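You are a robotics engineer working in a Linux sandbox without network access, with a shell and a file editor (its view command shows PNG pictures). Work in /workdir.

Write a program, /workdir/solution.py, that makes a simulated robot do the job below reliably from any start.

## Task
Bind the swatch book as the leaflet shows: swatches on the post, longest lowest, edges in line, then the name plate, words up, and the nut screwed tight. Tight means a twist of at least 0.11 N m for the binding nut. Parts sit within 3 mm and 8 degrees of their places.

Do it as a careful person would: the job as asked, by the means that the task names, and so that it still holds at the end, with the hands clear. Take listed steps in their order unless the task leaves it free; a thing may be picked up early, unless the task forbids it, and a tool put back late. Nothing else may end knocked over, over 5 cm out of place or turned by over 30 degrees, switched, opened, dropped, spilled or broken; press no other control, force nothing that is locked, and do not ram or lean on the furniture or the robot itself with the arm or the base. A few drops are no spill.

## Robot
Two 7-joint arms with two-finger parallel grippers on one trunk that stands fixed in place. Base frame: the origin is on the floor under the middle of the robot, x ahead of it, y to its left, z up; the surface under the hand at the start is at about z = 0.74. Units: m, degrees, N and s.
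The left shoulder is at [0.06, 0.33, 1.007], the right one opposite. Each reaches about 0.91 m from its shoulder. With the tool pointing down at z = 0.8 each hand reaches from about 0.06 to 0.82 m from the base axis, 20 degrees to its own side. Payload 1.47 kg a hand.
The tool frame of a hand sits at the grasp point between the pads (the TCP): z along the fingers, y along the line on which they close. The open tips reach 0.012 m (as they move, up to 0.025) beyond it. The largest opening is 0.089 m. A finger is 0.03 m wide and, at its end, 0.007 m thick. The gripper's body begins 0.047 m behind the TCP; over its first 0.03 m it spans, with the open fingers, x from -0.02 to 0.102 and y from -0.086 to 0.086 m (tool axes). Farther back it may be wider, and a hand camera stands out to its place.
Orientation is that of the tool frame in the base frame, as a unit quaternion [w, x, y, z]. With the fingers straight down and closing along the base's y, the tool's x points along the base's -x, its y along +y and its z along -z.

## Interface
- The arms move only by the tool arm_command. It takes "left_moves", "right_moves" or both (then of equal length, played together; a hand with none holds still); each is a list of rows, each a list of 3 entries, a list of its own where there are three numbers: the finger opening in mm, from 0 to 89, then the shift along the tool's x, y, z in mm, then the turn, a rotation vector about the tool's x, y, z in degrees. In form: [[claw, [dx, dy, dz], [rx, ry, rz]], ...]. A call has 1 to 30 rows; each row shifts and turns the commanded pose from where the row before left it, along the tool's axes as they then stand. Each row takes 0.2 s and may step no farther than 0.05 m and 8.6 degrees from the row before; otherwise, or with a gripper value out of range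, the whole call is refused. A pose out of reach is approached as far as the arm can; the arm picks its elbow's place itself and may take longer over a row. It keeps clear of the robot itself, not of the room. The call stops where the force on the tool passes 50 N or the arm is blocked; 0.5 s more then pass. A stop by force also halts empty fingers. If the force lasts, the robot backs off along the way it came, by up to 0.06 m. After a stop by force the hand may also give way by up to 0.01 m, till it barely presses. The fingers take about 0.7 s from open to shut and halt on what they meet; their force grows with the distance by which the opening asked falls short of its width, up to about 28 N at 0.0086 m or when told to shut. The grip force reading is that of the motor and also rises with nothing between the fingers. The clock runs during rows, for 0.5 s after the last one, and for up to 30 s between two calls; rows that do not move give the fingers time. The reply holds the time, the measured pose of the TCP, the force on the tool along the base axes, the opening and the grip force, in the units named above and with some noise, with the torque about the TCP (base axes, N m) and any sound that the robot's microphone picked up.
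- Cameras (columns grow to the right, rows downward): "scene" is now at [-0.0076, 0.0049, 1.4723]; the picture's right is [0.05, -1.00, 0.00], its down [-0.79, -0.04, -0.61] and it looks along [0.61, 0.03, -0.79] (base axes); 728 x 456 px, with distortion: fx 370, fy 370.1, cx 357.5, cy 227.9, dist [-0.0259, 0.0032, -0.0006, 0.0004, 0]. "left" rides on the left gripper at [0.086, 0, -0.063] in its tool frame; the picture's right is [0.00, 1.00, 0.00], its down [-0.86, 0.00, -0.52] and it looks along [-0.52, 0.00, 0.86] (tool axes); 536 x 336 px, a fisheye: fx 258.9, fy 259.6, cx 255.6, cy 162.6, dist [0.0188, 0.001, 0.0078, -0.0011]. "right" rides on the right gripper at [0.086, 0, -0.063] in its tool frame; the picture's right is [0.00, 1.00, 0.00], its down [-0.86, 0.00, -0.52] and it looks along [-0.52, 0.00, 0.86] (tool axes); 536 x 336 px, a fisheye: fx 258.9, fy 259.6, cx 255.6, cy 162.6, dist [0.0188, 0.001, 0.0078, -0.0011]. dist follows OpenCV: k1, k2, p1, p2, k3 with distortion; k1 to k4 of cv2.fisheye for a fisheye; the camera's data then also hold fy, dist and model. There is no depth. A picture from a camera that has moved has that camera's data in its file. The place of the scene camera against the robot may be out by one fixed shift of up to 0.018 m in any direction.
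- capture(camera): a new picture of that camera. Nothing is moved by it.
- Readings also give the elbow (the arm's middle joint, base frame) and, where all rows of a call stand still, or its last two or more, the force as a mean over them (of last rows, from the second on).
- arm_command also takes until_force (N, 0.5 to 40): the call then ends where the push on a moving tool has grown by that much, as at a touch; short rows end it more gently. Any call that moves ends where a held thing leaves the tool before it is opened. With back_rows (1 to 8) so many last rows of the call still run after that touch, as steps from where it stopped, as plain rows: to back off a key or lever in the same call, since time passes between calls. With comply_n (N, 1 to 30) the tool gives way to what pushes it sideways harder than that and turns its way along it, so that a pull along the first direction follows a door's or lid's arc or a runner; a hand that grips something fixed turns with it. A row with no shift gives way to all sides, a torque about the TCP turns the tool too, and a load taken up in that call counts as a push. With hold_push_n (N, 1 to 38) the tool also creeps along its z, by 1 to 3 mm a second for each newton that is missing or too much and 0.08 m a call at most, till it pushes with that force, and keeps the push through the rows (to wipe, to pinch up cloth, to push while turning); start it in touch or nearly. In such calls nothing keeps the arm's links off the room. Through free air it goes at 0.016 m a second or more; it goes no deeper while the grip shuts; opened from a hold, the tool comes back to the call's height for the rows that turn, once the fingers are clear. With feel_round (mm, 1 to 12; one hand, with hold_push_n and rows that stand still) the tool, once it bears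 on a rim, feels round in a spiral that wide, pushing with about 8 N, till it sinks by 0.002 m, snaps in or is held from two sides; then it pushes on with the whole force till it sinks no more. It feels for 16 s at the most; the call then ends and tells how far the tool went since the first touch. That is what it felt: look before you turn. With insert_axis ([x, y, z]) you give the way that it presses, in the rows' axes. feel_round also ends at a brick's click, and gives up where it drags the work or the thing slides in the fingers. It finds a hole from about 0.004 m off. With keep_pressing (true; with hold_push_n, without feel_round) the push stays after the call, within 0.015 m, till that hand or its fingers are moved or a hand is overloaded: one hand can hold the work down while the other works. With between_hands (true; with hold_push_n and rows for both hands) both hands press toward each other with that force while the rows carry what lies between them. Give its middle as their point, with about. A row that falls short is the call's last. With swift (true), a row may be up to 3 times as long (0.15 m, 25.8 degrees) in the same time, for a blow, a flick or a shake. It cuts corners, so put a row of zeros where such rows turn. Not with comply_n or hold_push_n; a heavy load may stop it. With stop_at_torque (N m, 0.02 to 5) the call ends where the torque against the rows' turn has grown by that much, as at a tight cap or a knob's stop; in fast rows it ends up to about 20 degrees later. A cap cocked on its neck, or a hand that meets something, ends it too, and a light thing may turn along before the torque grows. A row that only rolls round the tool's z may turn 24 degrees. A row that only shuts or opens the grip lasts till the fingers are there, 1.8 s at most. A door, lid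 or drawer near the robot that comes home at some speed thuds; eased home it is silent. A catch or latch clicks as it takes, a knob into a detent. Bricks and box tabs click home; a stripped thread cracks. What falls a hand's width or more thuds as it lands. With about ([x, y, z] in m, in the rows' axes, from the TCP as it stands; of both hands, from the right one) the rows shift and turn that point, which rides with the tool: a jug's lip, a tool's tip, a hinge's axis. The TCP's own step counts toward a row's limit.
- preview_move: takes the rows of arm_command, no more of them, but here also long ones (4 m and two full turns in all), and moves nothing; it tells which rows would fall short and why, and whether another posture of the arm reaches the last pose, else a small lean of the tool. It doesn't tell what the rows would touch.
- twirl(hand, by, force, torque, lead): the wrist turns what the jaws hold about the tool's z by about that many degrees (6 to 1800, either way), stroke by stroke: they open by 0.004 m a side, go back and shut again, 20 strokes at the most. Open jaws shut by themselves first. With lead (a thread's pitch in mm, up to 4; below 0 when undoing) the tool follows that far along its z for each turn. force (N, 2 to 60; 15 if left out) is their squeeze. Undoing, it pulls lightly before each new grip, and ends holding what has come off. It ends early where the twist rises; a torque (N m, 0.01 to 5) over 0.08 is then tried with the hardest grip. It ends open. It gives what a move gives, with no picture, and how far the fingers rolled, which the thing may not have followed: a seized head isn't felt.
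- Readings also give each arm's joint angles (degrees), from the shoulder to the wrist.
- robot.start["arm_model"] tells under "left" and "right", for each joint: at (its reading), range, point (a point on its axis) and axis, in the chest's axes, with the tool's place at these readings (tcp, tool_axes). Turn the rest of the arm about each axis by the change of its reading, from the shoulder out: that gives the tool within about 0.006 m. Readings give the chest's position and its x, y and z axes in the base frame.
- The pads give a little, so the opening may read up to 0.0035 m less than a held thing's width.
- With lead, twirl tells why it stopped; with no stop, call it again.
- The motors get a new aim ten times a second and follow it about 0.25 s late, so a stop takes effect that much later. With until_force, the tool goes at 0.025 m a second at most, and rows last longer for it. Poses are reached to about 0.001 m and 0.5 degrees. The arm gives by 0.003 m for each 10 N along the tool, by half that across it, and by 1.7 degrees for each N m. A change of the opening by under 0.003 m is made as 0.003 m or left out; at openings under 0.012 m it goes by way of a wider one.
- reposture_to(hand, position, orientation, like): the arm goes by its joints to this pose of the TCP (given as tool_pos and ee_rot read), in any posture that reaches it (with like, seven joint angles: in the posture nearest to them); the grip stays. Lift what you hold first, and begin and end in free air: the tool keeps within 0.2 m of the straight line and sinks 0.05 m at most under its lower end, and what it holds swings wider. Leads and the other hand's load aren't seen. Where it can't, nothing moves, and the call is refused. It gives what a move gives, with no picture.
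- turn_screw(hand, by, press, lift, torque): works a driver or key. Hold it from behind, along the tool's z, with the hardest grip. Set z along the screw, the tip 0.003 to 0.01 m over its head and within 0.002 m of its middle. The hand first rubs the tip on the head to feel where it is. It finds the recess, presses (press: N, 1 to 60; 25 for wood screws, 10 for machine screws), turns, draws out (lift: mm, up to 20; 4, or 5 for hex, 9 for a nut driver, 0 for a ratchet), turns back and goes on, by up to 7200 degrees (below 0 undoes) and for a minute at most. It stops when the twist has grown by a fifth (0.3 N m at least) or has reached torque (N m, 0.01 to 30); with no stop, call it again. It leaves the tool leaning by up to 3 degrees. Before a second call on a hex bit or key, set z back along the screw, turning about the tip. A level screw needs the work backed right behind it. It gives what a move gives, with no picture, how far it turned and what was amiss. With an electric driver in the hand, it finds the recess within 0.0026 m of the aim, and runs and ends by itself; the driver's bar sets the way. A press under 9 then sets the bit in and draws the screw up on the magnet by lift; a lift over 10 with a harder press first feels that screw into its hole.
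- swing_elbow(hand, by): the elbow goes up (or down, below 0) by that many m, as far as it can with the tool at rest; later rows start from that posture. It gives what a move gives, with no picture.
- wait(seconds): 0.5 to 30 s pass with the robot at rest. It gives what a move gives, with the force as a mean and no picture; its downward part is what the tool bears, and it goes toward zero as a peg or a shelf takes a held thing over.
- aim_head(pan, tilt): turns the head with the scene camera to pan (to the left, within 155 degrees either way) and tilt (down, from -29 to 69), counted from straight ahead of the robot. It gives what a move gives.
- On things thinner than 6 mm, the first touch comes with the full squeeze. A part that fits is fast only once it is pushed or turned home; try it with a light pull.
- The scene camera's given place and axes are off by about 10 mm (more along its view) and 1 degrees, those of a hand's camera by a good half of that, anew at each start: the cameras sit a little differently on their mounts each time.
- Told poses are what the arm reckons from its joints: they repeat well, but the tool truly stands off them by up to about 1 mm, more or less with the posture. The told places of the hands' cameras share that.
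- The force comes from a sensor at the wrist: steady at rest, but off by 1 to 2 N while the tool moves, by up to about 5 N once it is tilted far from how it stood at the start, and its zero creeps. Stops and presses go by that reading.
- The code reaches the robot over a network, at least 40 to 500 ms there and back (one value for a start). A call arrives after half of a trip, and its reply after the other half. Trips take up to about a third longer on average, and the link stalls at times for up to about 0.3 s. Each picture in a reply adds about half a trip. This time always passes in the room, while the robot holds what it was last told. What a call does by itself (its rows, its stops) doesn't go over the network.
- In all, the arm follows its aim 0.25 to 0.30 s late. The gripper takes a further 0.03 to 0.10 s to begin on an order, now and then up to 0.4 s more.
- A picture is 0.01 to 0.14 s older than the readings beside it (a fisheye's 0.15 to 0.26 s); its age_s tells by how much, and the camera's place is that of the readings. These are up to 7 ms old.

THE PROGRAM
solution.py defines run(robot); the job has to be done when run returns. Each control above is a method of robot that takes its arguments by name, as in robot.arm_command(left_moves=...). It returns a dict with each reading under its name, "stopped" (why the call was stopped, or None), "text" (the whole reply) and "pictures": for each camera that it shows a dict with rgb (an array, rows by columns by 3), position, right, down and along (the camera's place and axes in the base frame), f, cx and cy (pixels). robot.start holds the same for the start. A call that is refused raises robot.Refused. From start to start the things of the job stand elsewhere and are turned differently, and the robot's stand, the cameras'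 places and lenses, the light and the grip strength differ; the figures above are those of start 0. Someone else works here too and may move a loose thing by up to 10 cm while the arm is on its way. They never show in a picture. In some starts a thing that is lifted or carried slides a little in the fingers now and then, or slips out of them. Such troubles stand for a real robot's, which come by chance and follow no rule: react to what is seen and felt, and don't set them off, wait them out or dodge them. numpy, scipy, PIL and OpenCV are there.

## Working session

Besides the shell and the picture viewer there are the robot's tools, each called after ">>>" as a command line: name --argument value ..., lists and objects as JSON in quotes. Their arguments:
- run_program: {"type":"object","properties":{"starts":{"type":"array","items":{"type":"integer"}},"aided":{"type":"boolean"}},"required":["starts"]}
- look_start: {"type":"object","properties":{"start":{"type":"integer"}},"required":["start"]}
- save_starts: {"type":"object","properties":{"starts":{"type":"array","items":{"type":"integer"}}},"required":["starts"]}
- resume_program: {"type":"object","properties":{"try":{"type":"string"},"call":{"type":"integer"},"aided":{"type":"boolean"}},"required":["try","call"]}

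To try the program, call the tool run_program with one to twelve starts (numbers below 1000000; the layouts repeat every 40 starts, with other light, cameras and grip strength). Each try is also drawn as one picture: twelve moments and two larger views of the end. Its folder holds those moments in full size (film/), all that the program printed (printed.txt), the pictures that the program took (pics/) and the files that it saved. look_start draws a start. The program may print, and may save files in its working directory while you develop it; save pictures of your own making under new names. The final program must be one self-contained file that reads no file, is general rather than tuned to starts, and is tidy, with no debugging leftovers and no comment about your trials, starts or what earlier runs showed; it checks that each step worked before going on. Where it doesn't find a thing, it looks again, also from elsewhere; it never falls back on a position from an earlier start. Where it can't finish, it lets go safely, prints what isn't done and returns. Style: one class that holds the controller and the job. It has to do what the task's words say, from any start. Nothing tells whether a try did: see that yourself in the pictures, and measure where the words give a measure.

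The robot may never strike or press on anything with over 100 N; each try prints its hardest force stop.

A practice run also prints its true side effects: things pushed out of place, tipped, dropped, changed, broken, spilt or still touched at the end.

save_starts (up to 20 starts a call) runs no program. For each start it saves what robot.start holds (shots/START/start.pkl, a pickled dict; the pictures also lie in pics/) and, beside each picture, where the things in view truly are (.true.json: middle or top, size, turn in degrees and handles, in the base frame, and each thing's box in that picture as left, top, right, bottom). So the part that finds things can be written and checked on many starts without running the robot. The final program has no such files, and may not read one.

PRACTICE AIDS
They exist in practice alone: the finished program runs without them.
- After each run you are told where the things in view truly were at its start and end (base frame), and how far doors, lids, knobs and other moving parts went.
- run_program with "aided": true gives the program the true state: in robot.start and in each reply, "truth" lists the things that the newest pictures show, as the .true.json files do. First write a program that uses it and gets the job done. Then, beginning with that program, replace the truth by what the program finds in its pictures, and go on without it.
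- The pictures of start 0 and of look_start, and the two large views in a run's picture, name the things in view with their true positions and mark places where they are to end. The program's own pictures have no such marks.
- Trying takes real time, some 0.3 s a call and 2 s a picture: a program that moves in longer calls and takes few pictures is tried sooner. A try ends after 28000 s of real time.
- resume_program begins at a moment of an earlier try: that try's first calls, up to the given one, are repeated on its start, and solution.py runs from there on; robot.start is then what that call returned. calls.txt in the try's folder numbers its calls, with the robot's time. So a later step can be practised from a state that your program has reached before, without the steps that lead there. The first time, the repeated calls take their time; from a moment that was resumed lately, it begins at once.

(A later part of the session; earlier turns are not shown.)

```bash
cd /workdir; mkdir -p v; python3 -c "
import cv2
im=cv2.imread('shots/0/pics/000_scene.png')
cv2.imwrite('v/a.png',cv2.resize(im[30:290,220:500],None,fx=5,fy=5,interpolation=cv2.INTER_CUBIC))
im=cv2.imread('shots/0/pics/000_left.png')
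cv2.imwrite('v/b.png',cv2.resize(im,None,fx=3,fy=3,interpolation=cv2.INTER_CUBIC))
im=cv2.imread('shots/0/pics/000_right.png')
cv2.imwrite('v/c.png',cv2.resize(im,None,fx=3,fy=3,interpolation=cv2.INTER_CUBIC))
"
python3 - <<'E'
import json
for s in range(40):
    t=json.load(open(f'/workdir/shots/{s}/pics/000_scene.true.json'))['things']
    print('---',s)
    for x in t:
        if x['name'] in ('back board','name plate','binding nut','swatch rest','plate block'):
            print('  ',x['name'],x['centre'],x['size'],x['yaw'],x['tilt'])
    print('   sw',[(x['size'][0],x['size'][1],x['size'][2],x['yaw']) for x in t if x['name']=='leather swatch'])
    print('   other',set(x['name'] for x in t)-{'back board','name plate','binding nut','swatch rest','plate block','leather swatch'})
E
```

```text
--- 0
   back board [0.586, 0.029, 0.762] [0.179, 0.058, 0.044] 91.0 0
   name plate [0.483, 0.108, 0.758] [0.049, 0.05, 0.004] -96.0 0
   binding nut [0.457, -0.002, 0.746] [0.025, 0.025, 0.013] 173.0 0
   swatch rest [0.56, 0.235, 0.748] [0.155, 0.28, 0.017] -90.0 0
   plate block [0.483, 0.108, 0.748] [0.06, 0.026, 0.016] -96.0 0
   swatch rest [0.553, -0.17, 0.748] [0.155, 0.28, 0.017] -94.0 0
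   sw [(0.154, 0.05, 0.003, -94.0), (0.141, 0.05, 0.003, -90.0), (0.128, 0.05, 0.003, -94.0), (0.115, 0.05, 0.003, -90.0), (0.102, 0.05, 0.003, -90.0), (0.089, 0.05, 0.003, -94.0), (0.076, 0.05, 0.003, -90.0), (0.063, 0.05, 0.003, -94.0)]
   other {'brown mailer left inner wall', 'brown mailer left wall top'}
--- 1
   back board [0.683, -0.067, 0.762] [0.179, 0.058, 0.044] -106.0 0
   name plate [0.524, 0.002, 0.758] [0.049, 0.05, 0.004] -97.0 0
   binding nut [0.591, -0.12, 0.746] [0.025, 0.025, 0.013] -159.0 0
   plate block [0.524, 0.002, 0.748] [0.06, 0.026, 0.016] -97.0 0
   swatch rest [0.62, 0.153, 0.748] [0.155, 0.28, 0.017] -85.0 0
   swatch rest [0.614, -0.277, 0.748] [0.155, 0.28, 0.017] -91.0 0
   sw [(0.154, 0.05, 0.003, -91.0), (0.141, 0.05, 0.003, -85.0), (0.128, 0.05, 0.003, -91.0), (0.115, 0.05, 0.003, -85.0), (0.102, 0.05, 0.003, -85.0), (0.089, 0.05, 0.003, -91.0), (0.076, 0.05, 0.003, -85.0), (0.063, 0.05, 0.003, -91.0)]
   other {'brown mailer left front ear', 'brown mailer left inner wall'}
--- 2
   back board [0.631, 0.096, 0.762] [0.179, 0.058, 0.044] -84.0 0
   name plate [0.464, 0.106, 0.758] [0.049, 0.05, 0.004] -70.0 0
   binding nut [0.726, 0.073, 0.746] [0.025, 0.025, 0.013] 143.0 0
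   plate block [0.464, 0.106, 0.748] [0.06, 0.026, 0.016] -70.0 0
   swatch rest [0.601, -0.137, 0.748] [0.155, 0.28, 0.017] -112.0 0
   swatch rest [0.626, 0.292, 0.748] [0.155, 0.28, 0.017] -93.0 0
   sw [(0.154, 0.05, 0.003, -112.0), (0.141, 0.05, 0.003, -93.0), (0.128, 0.05, 0.003, -112.0), (0.115, 0.05, 0.003, -93.0), (0.102, 0.05, 0.003, -93.0), (0.089, 0.05, 0.003, -112.0), (0.076, 0.05, 0.003, -93.0), (0.063, 0.05, 0.003, -112.0)]
   other {'brown mailer left inner wall', 'brown mailer left wall top'}
--- 3
   back board [0.703, 0.104, 0.762] [0.179, 0.058, 0.044] 169.0 0
   name plate [0.565, 0.155, 0.758] [0.049, 0.05, 0.004] -94.0 0
   binding nut [0.476, 0.145, 0.746] [0.025, 0.025, 0.013] 111.0 0
   plate block [0.565, 0.155, 0.748] [0.06, 0.026, 0.016] -94.0 0
   swatch rest [0.612, 0.294, 0.748] [0.155, 0.28, 0.017] -92.0 0
   swatch rest [0.658, -0.1, 0.748] [0.155, 0.28, 0.017] -109.0 0
   sw [(0.154, 0.05, 0.003, -109.0), (0.141, 0.05, 0.003, -92.0), (0.128, 0.05, 0.003, -109.0), (0.115, 0.05, 0.003, -92.0), (0.102, 0.05, 0.003, -92.0), (0.089, 0.05, 0.003, -109.0), (0.076, 0.05, 0.003, -92.0), (0.063, 0.05, 0.003, -109.0)]
   other set()
--- 4
   back board [0.55, -0.042, 0.762] [0.179, 0.058, 0.044] -156.0 0
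   name plate [0.373, -0.015, 0.758] [0.049, 0.05, 0.004] -97.0 0
   binding nut [0.569, 0.087, 0.746] [0.025, 0.025, 0.013] 37.0 0
   swatch rest [0.482, 0.212, 0.748] [0.155, 0.28, 0.017] -88.0 0
   swatch rest [0.508, -0.262, 0.748] [0.155, 0.28, 0.017] -94.0 0
   plate block [0.373, -0.015, 0.748] [0.06, 0.026, 0.016] -97.0 0
   sw [(0.154, 0.05, 0.003, -94.0), (0.141, 0.05, 0.003, -88.0), (0.128, 0.05, 0.003, -94.0), (0.115, 0.05, 0.003, -88.0), (0.102, 0.05, 0.003, -88.0), (0.089, 0.05, 0.003, -94.0), (0.076, 0.05, 0.003, -88.0), (0.063, 0.05, 0.003, -94.0)]
   other {'pronged buckle'}
--- 5
   back board [0.694, 0.049, 0.762] [0.179, 0.058, 0.044] -132.0 0
   name plate [0.516, 0.064, 0.758] [0.049, 0.05, 0.004] -108.0 0
   binding nut [0.551, -0.068, 0.746] [0.025, 0.025, 0.013] 117.0 0
   plate block [0.516, 0.064, 0.748] [0.06, 0.026, 0.016] -108.0 0
   swatch rest [0.66, 0.256, 0.748] [0.155, 0.28, 0.017] -91.0 0
   swatch rest [0.672, -0.21, 0.748] [0.155, 0.28, 0.017] -93.0 0
   sw [(0.154, 0.05, 0.003, -93.0), (0.141, 0.05, 0.003, -91.0), (0.128, 0.05, 0.003, -93.0), (0.115, 0.05, 0.003, -91.0), (0.102, 0.05, 0.003, -91.0), (0.089, 0.05, 0.003, -93.0), (0.076, 0.05, 0.003, -91.0), (0.063, 0.05, 0.003, -93.0)]
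   other {'brown mailer left front ear', 'brown mailer left inner wall'}
--- 6
   back board [0.552, 0.027, 0.762] [0.179, 0.058, 0.044] 19.0 0
   name plate [0.534, 0.161, 0.758] [0.049, 0.05, 0.004] -81.0 0
   binding nut [0.721, 0.155, 0.746] [0.025, 0.025, 0.013] 101.0 0
   swatch rest [0.573, -0.135, 0.748] [0.155, 0.28, 0.017] -93.0 0
   plate block [0.534, 0.161, 0.748] [0.06, 0.026, 0.016] -81.0 0
   swatch rest [0.628, 0.319, 0.748] [0.155, 0.28, 0.017] -90.0 0
   sw [(0.154, 0.05, 0.003, -93.0), (0.141, 0.05, 0.003, -90.0), (0.128, 0.05, 0.003, -93.0), (0.115, 0.05, 0.003, -90.0), (0.102, 0.05, 0.003, -90.0), (0.089, 0.05, 0.003, -93.0), (0.076, 0.05, 0.003, -90.0), (0.063, 0.05, 0.003, -93.0)]
   other {'brown mailer left inner wall', 'brown mailer left wall top'}
--- 7
   back board [0.72, -0.052, 0.762] [0.179, 0.058, 0.044] -69.0 0
   name plate [0.473, -0.037, 0.758] [0.049, 0.05, 0.004] -79.0 0
   binding nut [0.537, -0.003, 0.746] [0.025, 0.025, 0.013] 35.0 0
   swatch rest [0.562, 0.153, 0.748] [0.155, 0.28, 0.017] -92.0 0
   plate block [0.473, -0.037, 0.748] [0.06, 0.026, 0.016] -79.0 0
   swatch rest [0.6, -0.291, 0.748] [0.155, 0.28, 0.017] -105.0 0
   sw [(0.154, 0.05, 0.003, -105.0), (0.141, 0.05, 0.003, -92.0), (0.128, 0.05, 0.003, -105.0), (0.115, 0.05, 0.003, -92.0), (0.102, 0.05, 0.003, -92.0), (0.089, 0.05, 0.003, -105.0), (0.076, 0.05, 0.003, -92.0), (0.063, 0.05, 0.003, -105.0)]
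   other set()
--- 8
   back board [0.702, 0.006, 0.762] [0.179, 0.058, 0.044] -84.0 0
   name plate [0.549, 0.057, 0.758] [0.049, 0.05, 0.004] -124.0 0
   binding nut [0.47, 0.203, 0.746] [0.025, 0.025, 0.013] 104.0 0
   plate block [0.549, 0.057, 0.748] [0.06, 0.026, 0.016] -124.0 0
   swatch rest [0.631, -0.209, 0.748] [0.155, 0.28, 0.017] -86.0 0
   swatch rest [0.665, 0.263, 0.748] [0.155, 0.28, 0.017] -88.0 0
   sw [(0.154, 0.05, 0.003, -86.0), (0.141, 0.05, 0.003, -88.0), (0.128, 0.05, 0.003, -86.0), (0.115, 0.05, 0.003, -88.0), (0.102, 0.05, 0.003, -88.0), (0.089, 0.05, 0.003, -86.0), (0.076, 0.05, 0.003, -88.0), (0.063, 0.05, 0.003, -86.0)]
   other set()
--- 9
   back board [0.656, 0.117, 0.762] [0.179, 0.058, 0.044] 7.0 0
   name plate [0.496, 0.141, 0.758] [0.049, 0.05, 0.004] -107.0 0
   binding nut [0.427, 0.198, 0.746] [0.025, 0.025, 0.013] 96.0 0
   swatch rest [0.608, 0.311, 0.748] [0.155, 0.28, 0.017] -86.0 0
   swatch rest [0.593, -0.092, 0.748] [0.155, 0.28, 0.017] -101.0 0
   plate block [0.496, 0.141, 0.748] [0.06, 0.026, 0.016] -107.0 0
   sw [(0.154, 0.05, 0.003, -101.0), (0.141, 0.05, 0.003, -86.0), (0.128, 0.05, 0.003, -101.0), (0.115, 0.05, 0.003, -86.0), (0.102, 0.05, 0.003, -86.0), (0.089, 0.05, 0.003, -101.0), (0.076, 0.05, 0.003, -86.0), (0.063, 0.05, 0.003, -101.0)]
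   other {'pronged buckle'}
--- 10
   back board [0.658, -0.06, 0.762] [0.179, 0.058, 0.044] -78.0 0
   name plate [0.521, -0.122, 0.758] [0.049, 0.05, 0.004] -111.0 0
   binding nut [0.529, 0.01, 0.746] [0.025, 0.025, 0.013] 40.0 0
   plate block [0.521, -0.122, 0.748] [0.06, 0.026, 0.016] -111.0 0
   swatch rest [0.632, 0.15, 0.748] [0.155, 0.28, 0.017] -99.0 0
   swatch rest [0.672, -0.293, 0.748] [0.155, 0.28, 0.017] -82.0 0
   sw [(0.154, 0.05, 0.003, -82.0), (0.141, 0.05, 0.003, -99.0), (0.128, 0.05, 0.003, -82.0), (0.115, 0.05, 0.003, -99.0), (0.102, 0.05, 0.003, -99.0), (0.089, 0.05, 0.003, -82.0), (0.076, 0.05, 0.003, -99.0), (0.063, 0.05, 0.003, -82.0)]
   other {'brown mailer left inner wall', 'brown mailer left wall top'}
--- 11
   back board [0.622, -0.032, 0.762] [0.179, 0.058, 0.044] -131.0 0
   name plate [0.429, 0.026, 0.758] [0.049, 0.05, 0.004] -81.0 0
   binding nut [0.499, -0.062, 0.746] [0.025, 0.025, 0.013] -62.0 0
   swatch rest [0.553, 0.189, 0.748] [0.155, 0.28, 0.017] -95.0 0
   plate block [0.429, 0.026, 0.748] [0.06, 0.026, 0.016] -81.0 0
   swatch rest [0.514, -0.225, 0.748] [0.155, 0.28, 0.017] -96.0 0
   sw [(0.154, 0.05, 0.003, -96.0), (0.141, 0.05, 0.003, -95.0), (0.128, 0.05, 0.003, -96.0), (0.115, 0.05, 0.003, -95.0), (0.102, 0.05, 0.003, -95.0), (0.089, 0.05, 0.003, -96.0), (0.076, 0.05, 0.003, -95.0), (0.063, 0.05, 0.003, -96.0)]
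   other {'pronged buckle', 'brown mailer left inner wall'}
--- 12
   back board [0.649, -0.075, 0.762] [0.179, 0.058, 0.044] -44.0 0
   name plate [0.471, -0.068, 0.758] [0.049, 0.05, 0.004] -121.0 0
   binding nut [0.417, -0.257, 0.746] [0.025, 0.025, 0.013] 145.0 0
   swatch rest [0.604, -0.278, 0.748] [0.155, 0.28, 0.017] -95.0 0
   plate block [0.471, -0.068, 0.748] [0.06, 0.026, 0.016] -121.0 0
   swatch rest [0.619, 0.157, 0.748] [0.155, 0.28, 0.017] -98.0 0
   sw [(0.154, 0.05, 0.003, -95.0), (0.141, 0.05, 0.003, -98.0), (0.128, 0.05, 0.003, -95.0), (0.115, 0.05, 0.003, -98.0), (0.102, 0.05, 0.003, -98.0), (0.089, 0.05, 0.003, -95.0), (0.076, 0.05, 0.003, -98.0), (0.063, 0.05, 0.003, -95.0)]
   other {'brown mailer left inner wall', 'brown mailer left wall top'}
--- 13
   back board [0.657, 0.056, 0.762] [0.179, 0.058, 0.044] -21.0 0
   name plate [0.51, 0.003, 0.758] [0.049, 0.05, 0.004] -80.0 0
   binding nut [0.425, 0.005, 0.746] [0.025, 0.025, 0.013] -161.0 0
   swatch rest [0.626, -0.19, 0.748] [0.155, 0.28, 0.017] -96.0 0
   swatch rest [0.58, 0.242, 0.748] [0.155, 0.28, 0.017] -75.0 0
   sw [(0.154, 0.05, 0.003, -96.0), (0.141, 0.05, 0.003, -75.0), (0.128, 0.05, 0.003, -96.0), (0.115, 0.05, 0.003, -75.0), (0.102, 0.05, 0.003, -75.0), (0.089, 0.05, 0.003, -96.0), (0.076, 0.05, 0.003, -75.0), (0.063, 0.05, 0.003, -96.0)]
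   other {'brown mailer left inner wall', 'brown mailer left outer wall', 'brown mailer left wall top'}
--- 14
   back board [0.622, -0.057, 0.762] [0.179, 0.058, 0.044] -150.0 0
   name plate [0.455, -0.047, 0.758] [0.049, 0.05, 0.004] -109.0 0
   binding nut [0.405, -0.161, 0.746] [0.025, 0.025, 0.013] -69.0 0
   swatch rest [0.542, 0.177, 0.748] [0.155, 0.28, 0.017] -91.0 0
   plate block [0.455, -0.047, 0.748] [0.06, 0.026, 0.016] -109.0 0
   swatch rest [0.549, -0.297, 0.748] [0.155, 0.28, 0.017] -92.0 0
   sw [(0.154, 0.05, 0.003, -92.0), (0.141, 0.05, 0.003, -91.0), (0.128, 0.05, 0.003, -92.0), (0.115, 0.05, 0.003, -91.0), (0.102, 0.05, 0.003, -91.0), (0.089, 0.05, 0.003, -92.0), (0.076, 0.05, 0.003, -91.0), (0.063, 0.05, 0.003, -92.0)]
   other {'brown mailer left inner wall'}
--- 15
   back board [0.657, -0.047, 0.762] [0.179, 0.058, 0.044] 128.0 0
   name plate [0.471, -0.048, 0.758] [0.049, 0.05, 0.004] -78.0 0
   binding nut [0.412, 0.153, 0.746] [0.025, 0.025, 0.013] -137.0 0
   swatch rest [0.598, 0.143, 0.748] [0.155, 0.28, 0.017] -93.0 0
   plate block [0.471, -0.048, 0.748] [0.06, 0.026, 0.016] -78.0 0
   swatch rest [0.617, -0.29, 0.748] [0.155, 0.28, 0.017] -101.0 0
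   sw [(0.154, 0.05, 0.003, -101.0), (0.141, 0.05, 0.003, -93.0), (0.128, 0.05, 0.003, -101.0), (0.115, 0.05, 0.003, -93.0), (0.102, 0.05, 0.003, -93.0), (0.089, 0.05, 0.003, -101.0), (0.076, 0.05, 0.003, -93.0), (0.063, 0.05, 0.003, -101.0)]
   other {'brown mailer left inner wall'}
--- 16
   back board [0.688, -0.055, 0.762] [0.179, 0.058, 0.044] -142.0 0
   name plate [0.506, -0.067, 0.758] [0.049, 0.05, 0.004] -113.0 0
   binding nut [0.41, -0.266, 0.746] [0.025, 0.025, 0.013] -149.0 0
   swatch rest [0.583, 0.131, 0.748] [0.155, 0.28, 0.017] -95.0 0
   swatch rest [0.623, -0.3, 0.748] [0.155, 0.28, 0.017] -81.0 0
   sw [(0.154, 0.05, 0.003, -81.0), (0.141, 0.05, 0.003, -95.0), (0.128, 0.05, 0.003, -81.0), (0.115, 0.05, 0.003, -95.0), (0.102, 0.05, 0.003, -95.0), (0.089, 0.05, 0.003, -81.0), (0.076, 0.05, 0.003, -95.0), (0.063, 0.05, 0.003, -81.0)]
   other {'brown mailer left front ear', 'brown mailer left inner wall', 'brown mailer left wall top'}
--- 17
   back board [0.605, -0.103, 0.762] [0.179, 0.058, 0.044] 22.0 0
   name plate [0.456, -0.027, 0.758] [0.049, 0.05, 0.004] -119.0 0
   binding nut [0.472, -0.124, 0.746] [0.025, 0.025, 0.013] 52.0 0
   swatch rest [0.563, -0.266, 0.748] [0.155, 0.28, 0.017] -91.0 0
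   swatch rest [0.546, 0.129, 0.748] [0.155, 0.28, 0.017] -86.0 0
   sw [(0.154, 0.05, 0.003, -91.0), (0.141, 0.05, 0.003, -86.0), (0.128, 0.05, 0.003, -91.0), (0.115, 0.05, 0.003, -86.0), (0.102, 0.05, 0.003, -86.0), (0.089, 0.05, 0.003, -91.0), (0.076, 0.05, 0.003, -86.0), (0.063, 0.05, 0.003, -91.0)]
   other {'brown mailer left inner wall', 'brown mailer left outer wall', 'brown mailer left wall top'}
--- 18
   back board [0.686, 0.088, 0.762] [0.179, 0.058, 0.044] -98.0 0
   name plate [0.512, 0.088, 0.758] [0.049, 0.05, 0.004] -77.0 0
   binding nut [0.6, 0.196, 0.746] [0.025, 0.025, 0.013] 5.0 0
   swatch rest [0.603, -0.128, 0.748] [0.155, 0.28, 0.017] -101.0 0
   plate block [0.512, 0.088, 0.748] [0.06, 0.026, 0.016] -77.0 0
   swatch rest [0.608, 0.314, 0.748] [0.155, 0.28, 0.017] -94.0 0
   sw [(0.154, 0.05, 0.003, -101.0), (0.141, 0.05, 0.003, -94.0), (0.128, 0.05, 0.003, -101.0), (0.115, 0.05, 0.003, -94.0), (0.102, 0.05, 0.003, -94.0), (0.089, 0.05, 0.003, -101.0), (0.076, 0.05, 0.003, -94.0), (0.063, 0.05, 0.003, -101.0)]
   other {'brown mailer left inner wall', 'brown mailer left wall top'}
--- 19
   back board [0.64, -0.005, 0.762] [0.179, 0.058, 0.044] -90.0 0
   name plate [0.478, -0.002, 0.758] [0.049, 0.05, 0.004] -70.0 0
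   binding nut [0.733, 0.046, 0.746] [0.025, 0.025, 0.013] 121.0 0
   plate block [0.478, -0.002, 0.748] [0.06, 0.026, 0.016] -70.0 0
   swatch rest [0.616, 0.184, 0.748] [0.155, 0.28, 0.017] -87.0 0
   swatch rest [0.593, -0.253, 0.748] [0.155, 0.28, 0.017] -66.0 0
   sw [(0.154, 0.05, 0.003, -66.0), (0.141, 0.05, 0.003, -87.0), (0.128, 0.05, 0.003, -66.0), (0.115, 0.05, 0.003, -87.0), (0.102, 0.05, 0.003, -87.0), (0.089, 0.05, 0.003, -66.0), (0.076, 0.05, 0.003, -87.0), (0.063, 0.05, 0.003, -66.0)]
   other {'brown mailer left inner wall'}
--- 20
   back board [0.571, 0.038, 0.762] [0.179, 0.058, 0.044] -100.0 0
   name plate [0.475, 0.056, 0.758] [0.049, 0.05, 0.004] -101.0 0
   binding nut [0.405, 0.036, 0.746] [0.025, 0.025, 0.013] -113.0 0
   swatch rest [0.569, -0.154, 0.748] [0.155, 0.28, 0.017] -88.0 0
   plate block [0.475, 0.056, 0.748] [0.06, 0.026, 0.016] -101.0 0
   swatch rest [0.579, 0.247, 0.748] [0.155, 0.28, 0.017] -95.0 0
   sw [(0.154, 0.05, 0.003, -88.0), (0.141, 0.05, 0.003, -95.0), (0.128, 0.05, 0.003, -88.0), (0.115, 0.05, 0.003, -95.0), (0.102, 0.05, 0.003, -95.0), (0.089, 0.05, 0.003, -88.0), (0.076, 0.05, 0.003, -95.0), (0.063, 0.05, 0.003, -88.0)]
   other {'brown mailer left inner wall', 'brown mailer left wall top'}
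--- 21
   back board [0.606, 0.077, 0.762] [0.179, 0.058, 0.044] -11.0 0
   name plate [0.43, -0.028, 0.758] [0.049, 0.05, 0.004] -85.0 0
   binding nut [0.54, -0.009, 0.746] [0.025, 0.025, 0.013] 155.0 0
   swatch rest [0.559, 0.236, 0.748] [0.155, 0.28, 0.017] -95.0 0
   swatch rest [0.567, -0.196, 0.748] [0.155, 0.28, 0.017] -80.0 0
   plate block [0.43, -0.028, 0.748] [0.06, 0.026, 0.016] -85.0 0
   sw [(0.154, 0.05, 0.003, -80.0), (0.141, 0.05, 0.003, -95.0), (0.128, 0.05, 0.003, -80.0), (0.115, 0.05, 0.003, -95.0), (0.102, 0.05, 0.003, -95.0), (0.089, 0.05, 0.003, -80.0), (0.076, 0.05, 0.003, -95.0), (0.063, 0.05, 0.003, -80.0)]
   other {'brown mailer left inner wall', 'brown mailer left wall top'}
--- 22
   back board [0.648, -0.097, 0.762] [0.179, 0.058, 0.044] -87.0 0
   name plate [0.566, -0.007, 0.758] [0.049, 0.05, 0.004] -87.0 0
   binding nut [0.748, 0.009, 0.746] [0.025, 0.025, 0.013] 2.0 0
   swatch rest [0.581, 0.141, 0.748] [0.155, 0.28, 0.017] -92.0 0
   plate block [0.566, -0.007, 0.748] [0.06, 0.026, 0.016] -87.0 0
   swatch rest [0.623, -0.299, 0.748] [0.155, 0.28, 0.017] -85.0 0
   sw [(0.154, 0.05, 0.003, -85.0), (0.141, 0.05, 0.003, -92.0), (0.128, 0.05, 0.003, -85.0), (0.115, 0.05, 0.003, -92.0), (0.102, 0.05, 0.003, -92.0), (0.089, 0.05, 0.003, -85.0), (0.076, 0.05, 0.003, -92.0), (0.063, 0.05, 0.003, -85.0)]
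   other set()
--- 23
   back board [0.566, -0.163, 0.762] [0.179, 0.058, 0.044] 0.0 0
   name plate [0.585, -0.051, 0.758] [0.049, 0.05, 0.004] -92.0 0
   binding nut [0.423, -0.071, 0.746] [0.025, 0.025, 0.013] -174.0 0
   swatch rest [0.618, 0.094, 0.748] [0.155, 0.28, 0.017] -82.0 0
   plate block [0.585, -0.051, 0.748] [0.06, 0.026, 0.016] -92.0 0
   swatch rest [0.598, -0.326, 0.748] [0.155, 0.28, 0.017] -84.0 0
   sw [(0.154, 0.05, 0.003, -84.0), (0.141, 0.05, 0.003, -82.0), (0.128, 0.05, 0.003, -84.0), (0.115, 0.05, 0.003, -82.0), (0.102, 0.05, 0.003, -82.0), (0.089, 0.05, 0.003, -84.0), (0.076, 0.05, 0.003, -82.0), (0.063, 0.05, 0.003, -84.0)]
   other set()
--- 24
   back board [0.546, 0.015, 0.762] [0.179, 0.058, 0.044] -18.0 0
   name plate [0.387, 0.033, 0.758] [0.049, 0.05, 0.004] -74.0 0
   binding nut [0.642, 0.102, 0.746] [0.025, 0.025, 0.013] 98.0 0
   swatch rest [0.483, -0.162, 0.748] [0.155, 0.28, 0.017] -93.0 0
   swatch rest [0.465, 0.267, 0.748] [0.155, 0.28, 0.017] -89.0 0
   plate block [0.387, 0.033, 0.748] [0.06, 0.026, 0.016] -74.0 0
   sw [(0.154, 0.05, 0.003, -93.0), (0.141, 0.05, 0.003, -89.0), (0.128, 0.05, 0.003, -93.0), (0.115, 0.05, 0.003, -89.0), (0.102, 0.05, 0.003, -89.0), (0.089, 0.05, 0.003, -93.0), (0.076, 0.05, 0.003, -89.0), (0.063, 0.05, 0.003, -93.0)]
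   other {'brown mailer left inner wall', 'brown mailer left wall top'}
--- 25
   back board [0.654, -0.104, 0.762] [0.179, 0.058, 0.044] -94.0 0
   name plate [0.542, -0.124, 0.758] [0.049, 0.05, 0.004] -80.0 0
   binding nut [0.718, -0.104, 0.746] [0.025, 0.025, 0.013] 91.0 0
   plate block [0.542, -0.124, 0.748] [0.06, 0.026, 0.016] -80.0 0
   swatch rest [0.656, -0.351, 0.748] [0.155, 0.28, 0.017] -82.0 0
   swatch rest [0.603, 0.094, 0.748] [0.155, 0.28, 0.017] -85.0 0
   sw [(0.154, 0.05, 0.003, -82.0), (0.141, 0.05, 0.003, -85.0), (0.128, 0.05, 0.003, -82.0), (0.115, 0.05, 0.003, -85.0), (0.102, 0.05, 0.003, -85.0), (0.089, 0.05, 0.003, -82.0), (0.076, 0.05, 0.003, -85.0), (0.063, 0.05, 0.003, -82.0)]
   other {'brown mailer left inner wall', 'brown mailer left wall top'}
--- 26
   back board [0.609, 0.102, 0.762] [0.179, 0.058, 0.044] -78.0 0
   name plate [0.498, 0.013, 0.758] [0.049, 0.05, 0.004] -77.0 0
   binding nut [0.452, 0.132, 0.746] [0.025, 0.025, 0.013] -30.0 0
   plate block [0.498, 0.013, 0.748] [0.06, 0.026, 0.016] -77.0 0
   swatch rest [0.59, -0.14, 0.748] [0.155, 0.28, 0.017] -96.0 0
   swatch rest [0.595, 0.312, 0.748] [0.155, 0.28, 0.017] -90.0 0
   sw [(0.154, 0.05, 0.003, -96.0), (0.141, 0.05, 0.003, -90.0), (0.128, 0.05, 0.003, -96.0), (0.115, 0.05, 0.003, -90.0), (0.102, 0.05, 0.003, -90.0), (0.089, 0.05, 0.003, -96.0), (0.076, 0.05, 0.003, -90.0), (0.063, 0.05, 0.003, -96.0)]
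   other {'brown mailer left inner wall', 'brown mailer left wall top'}
--- 27
   back board [0.668, -0.029, 0.762] [0.179, 0.058, 0.044] 14.0 0
   name plate [0.469, -0.023, 0.758] [0.049, 0.05, 0.004] -68.0 0
   binding nut [0.533, -0.048, 0.746] [0.025, 0.025, 0.013] 81.0 0
   swatch rest [0.577, -0.221, 0.748] [0.155, 0.28, 0.017] -86.0 0
   plate block [0.469, -0.023, 0.748] [0.06, 0.026, 0.016] -68.0 0
   swatch rest [0.624, 0.135, 0.748] [0.155, 0.28, 0.017] -86.0 0
   sw [(0.154, 0.05, 0.003, -86.0), (0.141, 0.05, 0.003, -86.0), (0.128, 0.05, 0.003, -86.0), (0.115, 0.05, 0.003, -86.0), (0.102, 0.05, 0.003, -86.0), (0.089, 0.05, 0.003, -86.0), (0.076, 0.05, 0.003, -86.0), (0.063, 0.05, 0.003, -86.0)]
   other {'brown mailer left inner wall', 'brown mailer left wall top'}
--- 28
   back board [0.603, -0.022, 0.762] [0.179, 0.058, 0.044] 14.0 0
   name plate [0.463, 0.019, 0.758] [0.049, 0.05, 0.004] -75.0 0
   binding nut [0.381, 0.092, 0.746] [0.025, 0.025, 0.013] -96.0 0
   swatch rest [0.531, -0.259, 0.748] [0.155, 0.28, 0.017] -112.0 0
   swatch rest [0.576, 0.202, 0.748] [0.155, 0.28, 0.017] -90.0 0
   plate block [0.463, 0.019, 0.748] [0.06, 0.026, 0.016] -75.0 0
   sw [(0.154, 0.05, 0.003, -112.0), (0.141, 0.05, 0.003, -90.0), (0.128, 0.05, 0.003, -112.0), (0.115, 0.05, 0.003, -90.0), (0.102, 0.05, 0.003, -90.0), (0.089, 0.05, 0.003, -112.0), (0.076, 0.05, 0.003, -90.0), (0.063, 0.05, 0.003, -112.0)]
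   other {'brown mailer left inner wall', 'brown mailer left wall top'}
--- 29
   back board [0.541, -0.107, 0.762] [0.179, 0.058, 0.044] 107.0 0
   name plate [0.428, -0.032, 0.758] [0.049, 0.05, 0.004] -106.0 0
   binding nut [0.417, -0.138, 0.746] [0.025, 0.025, 0.013] 138.0 0
   swatch rest [0.529, 0.121, 0.748] [0.155, 0.28, 0.017] -93.0 0
   plate block [0.428, -0.032, 0.748] [0.06, 0.026, 0.016] -106.0 0
   swatch rest [0.466, -0.329, 0.748] [0.155, 0.28, 0.017] -104.0 0
   sw [(0.154, 0.05, 0.003, -104.0), (0.141, 0.05, 0.003, -93.0), (0.128, 0.05, 0.003, -104.0), (0.115, 0.05, 0.003, -93.0), (0.102, 0.05, 0.003, -93.0), (0.089, 0.05, 0.003, -104.0), (0.076, 0.05, 0.003, -93.0), (0.063, 0.05, 0.003, -104.0)]
   other set()
--- 30
   back board [0.759, -0.055, 0.762] [0.179, 0.058, 0.044] 65.0 0
   name plate [0.646, -0.078, 0.758] [0.049, 0.05, 0.004] -77.0 0
   binding nut [0.584, 0.012, 0.746] [0.025, 0.025, 0.013] -158.0 0
   swatch rest [0.614, 0.15, 0.748] [0.155, 0.28, 0.017] -90.0 0
   swatch rest [0.631, -0.292, 0.748] [0.155, 0.28, 0.017] -82.0 0
   plate block [0.646, -0.078, 0.748] [0.06, 0.026, 0.016] -77.0 0
   sw [(0.154, 0.05, 0.003, -82.0), (0.141, 0.05, 0.003, -90.0), (0.128, 0.05, 0.003, -82.0), (0.115, 0.05, 0.003, -90.0), (0.102, 0.05, 0.003, -90.0), (0.089, 0.05, 0.003, -82.0), (0.076, 0.05, 0.003, -90.0), (0.063, 0.05, 0.003, -82.0)]
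   other set()
--- 31
   back board [0.668, 0.054, 0.762] [0.179, 0.058, 0.044] -42.0 0
   name plate [0.536, -0.035, 0.758] [0.049, 0.05, 0.004] -94.0 0
   binding nut [0.444, 0.067, 0.746] [0.025, 0.025, 0.013] 137.0 0
   swatch rest [0.599, -0.198, 0.748] [0.155, 0.28, 0.017] -94.0 0
   plate block [0.536, -0.035, 0.748] [0.06, 0.026, 0.016] -94.0 0
   sw [(0.154, 0.05, 0.003, -94.0), (0.141, 0.05, 0.003, -97.0), (0.128, 0.05, 0.003, -94.0), (0.115, 0.05, 0.003, -97.0), (0.102, 0.05, 0.003, -97.0), (0.089, 0.05, 0.003, -94.0), (0.076, 0.05, 0.003, -97.0), (0.063, 0.05, 0.003, -94.0)]
   other {'brown mailer left inner wall', 'brown mailer left outer wall', 'brown mailer left wall top'}
--- 32
   back board [0.682, -0.008, 0.762] [0.179, 0.058, 0.044] 100.0 0
   name plate [0.517, 0.06, 0.758] [0.049, 0.05, 0.004] -100.0 0
   binding nut [0.779, -0.057, 0.746] [0.025, 0.025, 0.013] 4.0 0
   swatch rest [0.612, 0.22, 0.748] [0.155, 0.28, 0.017] -87.0 0
   plate block [0.517, 0.06, 0.748] [0.06, 0.026, 0.016] -100.0 0
   swatch rest [0.627, -0.222, 0.748] [0.155, 0.28, 0.017] -84.0 0
   sw [(0.154, 0.05, 0.003, -84.0), (0.141, 0.05, 0.003, -87.0), (0.128, 0.05, 0.003, -84.0), (0.115, 0.05, 0.003, -87.0), (0.102, 0.05, 0.003, -87.0), (0.089, 0.05, 0.003, -84.0), (0.076, 0.05, 0.003, -87.0), (0.063, 0.05, 0.003, -84.0)]
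   other {'pronged buckle'}
--- 33
   back board [0.698, 0.0, 0.762] [0.179, 0.058, 0.044] -95.0 0
   name plate [0.498, 0.04, 0.758] [0.049, 0.05, 0.004] -74.0 0
   binding nut [0.562, 0.047, 0.746] [0.025, 0.025, 0.013] 79.0 0
   swatch rest [0.592, -0.241, 0.748] [0.155, 0.28, 0.017] -91.0 0
   plate block [0.498, 0.04, 0.748] [0.06, 0.026, 0.016] -74.0 0
   swatch rest [0.564, 0.203, 0.748] [0.155, 0.28, 0.017] -91.0 0
   sw [(0.154, 0.05, 0.003, -91.0), (0.141, 0.05, 0.003, -91.0), (0.128, 0.05, 0.003, -91.0), (0.115, 0.05, 0.003, -91.0), (0.102, 0.05, 0.003, -91.0), (0.089, 0.05, 0.003, -91.0), (0.076, 0.05, 0.003, -91.0), (0.063, 0.05, 0.003, -91.0)]
   other {'brown mailer left inner wall', 'brown mailer left wall top'}
--- 34
   back board [0.543, 0.017, 0.762] [0.179, 0.058, 0.044] 180.0 0
   name plate [0.456, 0.097, 0.758] [0.049, 0.05, 0.004] -91.0 0
   binding nut [0.586, 0.129, 0.746] [0.025, 0.025, 0.013] -15.0 0
   swatch rest [0.491, 0.253, 0.748] [0.155, 0.28, 0.017] -84.0 0
   swatch rest [0.514, -0.14, 0.748] [0.155, 0.28, 0.017] -92.0 0
   plate block [0.456, 0.097, 0.748] [0.06, 0.026, 0.016] -91.0 0
   sw [(0.154, 0.05, 0.003, -92.0), (0.141, 0.05, 0.003, -84.0), (0.128, 0.05, 0.003, -92.0), (0.115, 0.05, 0.003, -84.0), (0.102, 0.05, 0.003, -84.0), (0.089, 0.05, 0.003, -92.0), (0.076, 0.05, 0.003, -84.0), (0.063, 0.05, 0.003, -92.0)]
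   other {'brown mailer left inner wall'}
--- 35
   back board [0.7, 0.005, 0.762] [0.179, 0.058, 0.044] -5.0 0
   name plate [0.522, -0.034, 0.758] [0.049, 0.05, 0.004] -89.0 0
   binding nut [0.464, -0.143, 0.746] [0.025, 0.025, 0.013] 32.0 0
   plate block [0.522, -0.034, 0.748] [0.06, 0.026, 0.016] -89.0 0
   swatch rest [0.678, 0.168, 0.748] [0.155, 0.28, 0.017] -92.0 0
   swatch rest [0.645, -0.188, 0.748] [0.155, 0.28, 0.017] -92.0 0
   sw [(0.154, 0.05, 0.003, -92.0), (0.141, 0.05, 0.003, -92.0), (0.128, 0.05, 0.003, -92.0), (0.115, 0.05, 0.003, -92.0), (0.102, 0.05, 0.003, -92.0), (0.089, 0.05, 0.003, -92.0), (0.076, 0.05, 0.003, -92.0), (0.063, 0.05, 0.003, -92.0)]
   other set()
--- 36
   back board [0.673, 0.045, 0.762] [0.179, 0.058, 0.044] 121.0 0
   name plate [0.537, 0.031, 0.758] [0.049, 0.05, 0.004] -61.0 0
   binding nut [0.786, 0.078, 0.746] [0.025, 0.025, 0.013] 125.0 0
   swatch rest [0.617, 0.241, 0.748] [0.155, 0.28, 0.017] -87.0 0
   plate block [0.537, 0.031, 0.748] [0.06, 0.026, 0.016] -61.0 0
   swatch rest [0.662, -0.191, 0.748] [0.155, 0.28, 0.017] -112.0 0
   sw [(0.154, 0.05, 0.003, -112.0), (0.141, 0.05, 0.003, -87.0), (0.128, 0.05, 0.003, -112.0), (0.115, 0.05, 0.003, -87.0), (0.102, 0.05, 0.003, -87.0), (0.089, 0.05, 0.003, -112.0), (0.076, 0.05, 0.003, -87.0), (0.063, 0.05, 0.003, -112.0)]
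   other set()
--- 37
   back board [0.667, -0.045, 0.762] [0.179, 0.058, 0.044] 59.0 0
   name plate [0.473, -0.044, 0.758] [0.049, 0.05, 0.004] -86.0 0
   binding nut [0.564, -0.113, 0.746] [0.025, 0.025, 0.013] 29.0 0
   plate block [0.473, -0.044, 0.748] [0.06, 0.026, 0.016] -86.0 0
   swatch rest [0.6, 0.197, 0.748] [0.155, 0.28, 0.017] -94.0 0
   swatch rest [0.57, -0.254, 0.748] [0.155, 0.28, 0.017] -92.0 0
   sw [(0.154, 0.05, 0.003, -92.0), (0.141, 0.05, 0.003, -94.0), (0.128, 0.05, 0.003, -92.0), (0.115, 0.05, 0.003, -94.0), (0.102, 0.05, 0.003, -94.0), (0.089, 0.05, 0.003, -92.0), (0.076, 0.05, 0.003, -94.0), (0.063, 0.05, 0.003, -92.0)]
   other {'brown mailer left front ear', 'brown mailer left inner wall'}
--- 38
   back board [0.584, 0.035, 0.762] [0.179, 0.058, 0.044] -112.0 0
   name plate [0.417, -0.016, 0.758] [0.049, 0.05, 0.004] -63.0 0
   binding nut [0.429, 0.099, 0.746] [0.025, 0.025, 0.013] 175.0 0
   swatch rest [0.515, 0.236, 0.748] [0.155, 0.28, 0.017] -93.0 0
   swatch rest [0.527, -0.202, 0.748] [0.155, 0.28, 0.017] -72.0 0
   plate block [0.417, -0.016, 0.748] [0.06, 0.026, 0.016] -63.0 0
   sw [(0.154, 0.05, 0.003, -72.0), (0.141, 0.05, 0.003, -93.0), (0.128, 0.05, 0.003, -72.0), (0.115, 0.05, 0.003, -93.0), (0.102, 0.05, 0.003, -93.0), (0.089, 0.05, 0.003, -72.0), (0.076, 0.05, 0.003, -93.0), (0.063, 0.05, 0.003, -72.0)]
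   other {'brown mailer left inner wall', 'brown mailer left wall top'}
--- 39
   back board [0.673, -0.12, 0.762] [0.179, 0.058, 0.044] -14.0 0
   name plate [0.47, -0.056, 0.758] [0.049, 0.05, 0.004] -93.0 0
   binding nut [0.749, 0.049, 0.746] [0.025, 0.025, 0.013] 131.0 0
   swatch rest [0.56, -0.306, 0.748] [0.155, 0.28, 0.017] -100.0 0
   swatch rest [0.566, 0.098, 0.748] [0.155, 0.28, 0.017] -93.0 0
   plate block [0.47, -0.056, 0.748] [0.06, 0.026, 0.016] -93.0 0
   sw [(0.154, 0.05, 0.003, -100.0), (0.141, 0.05, 0.003, -93.0), (0.128, 0.05, 0.003, -100.0), (0.115, 0.05, 0.003, -93.0), (0.102, 0.05, 0.003, -93.0), (0.089, 0.05, 0.003, -100.0), (0.076, 0.05, 0.003, -93.0), (0.063, 0.05, 0.003, -100.0)]
   other {'brown mailer left inner wall', 'brown mailer left wall top'}
```

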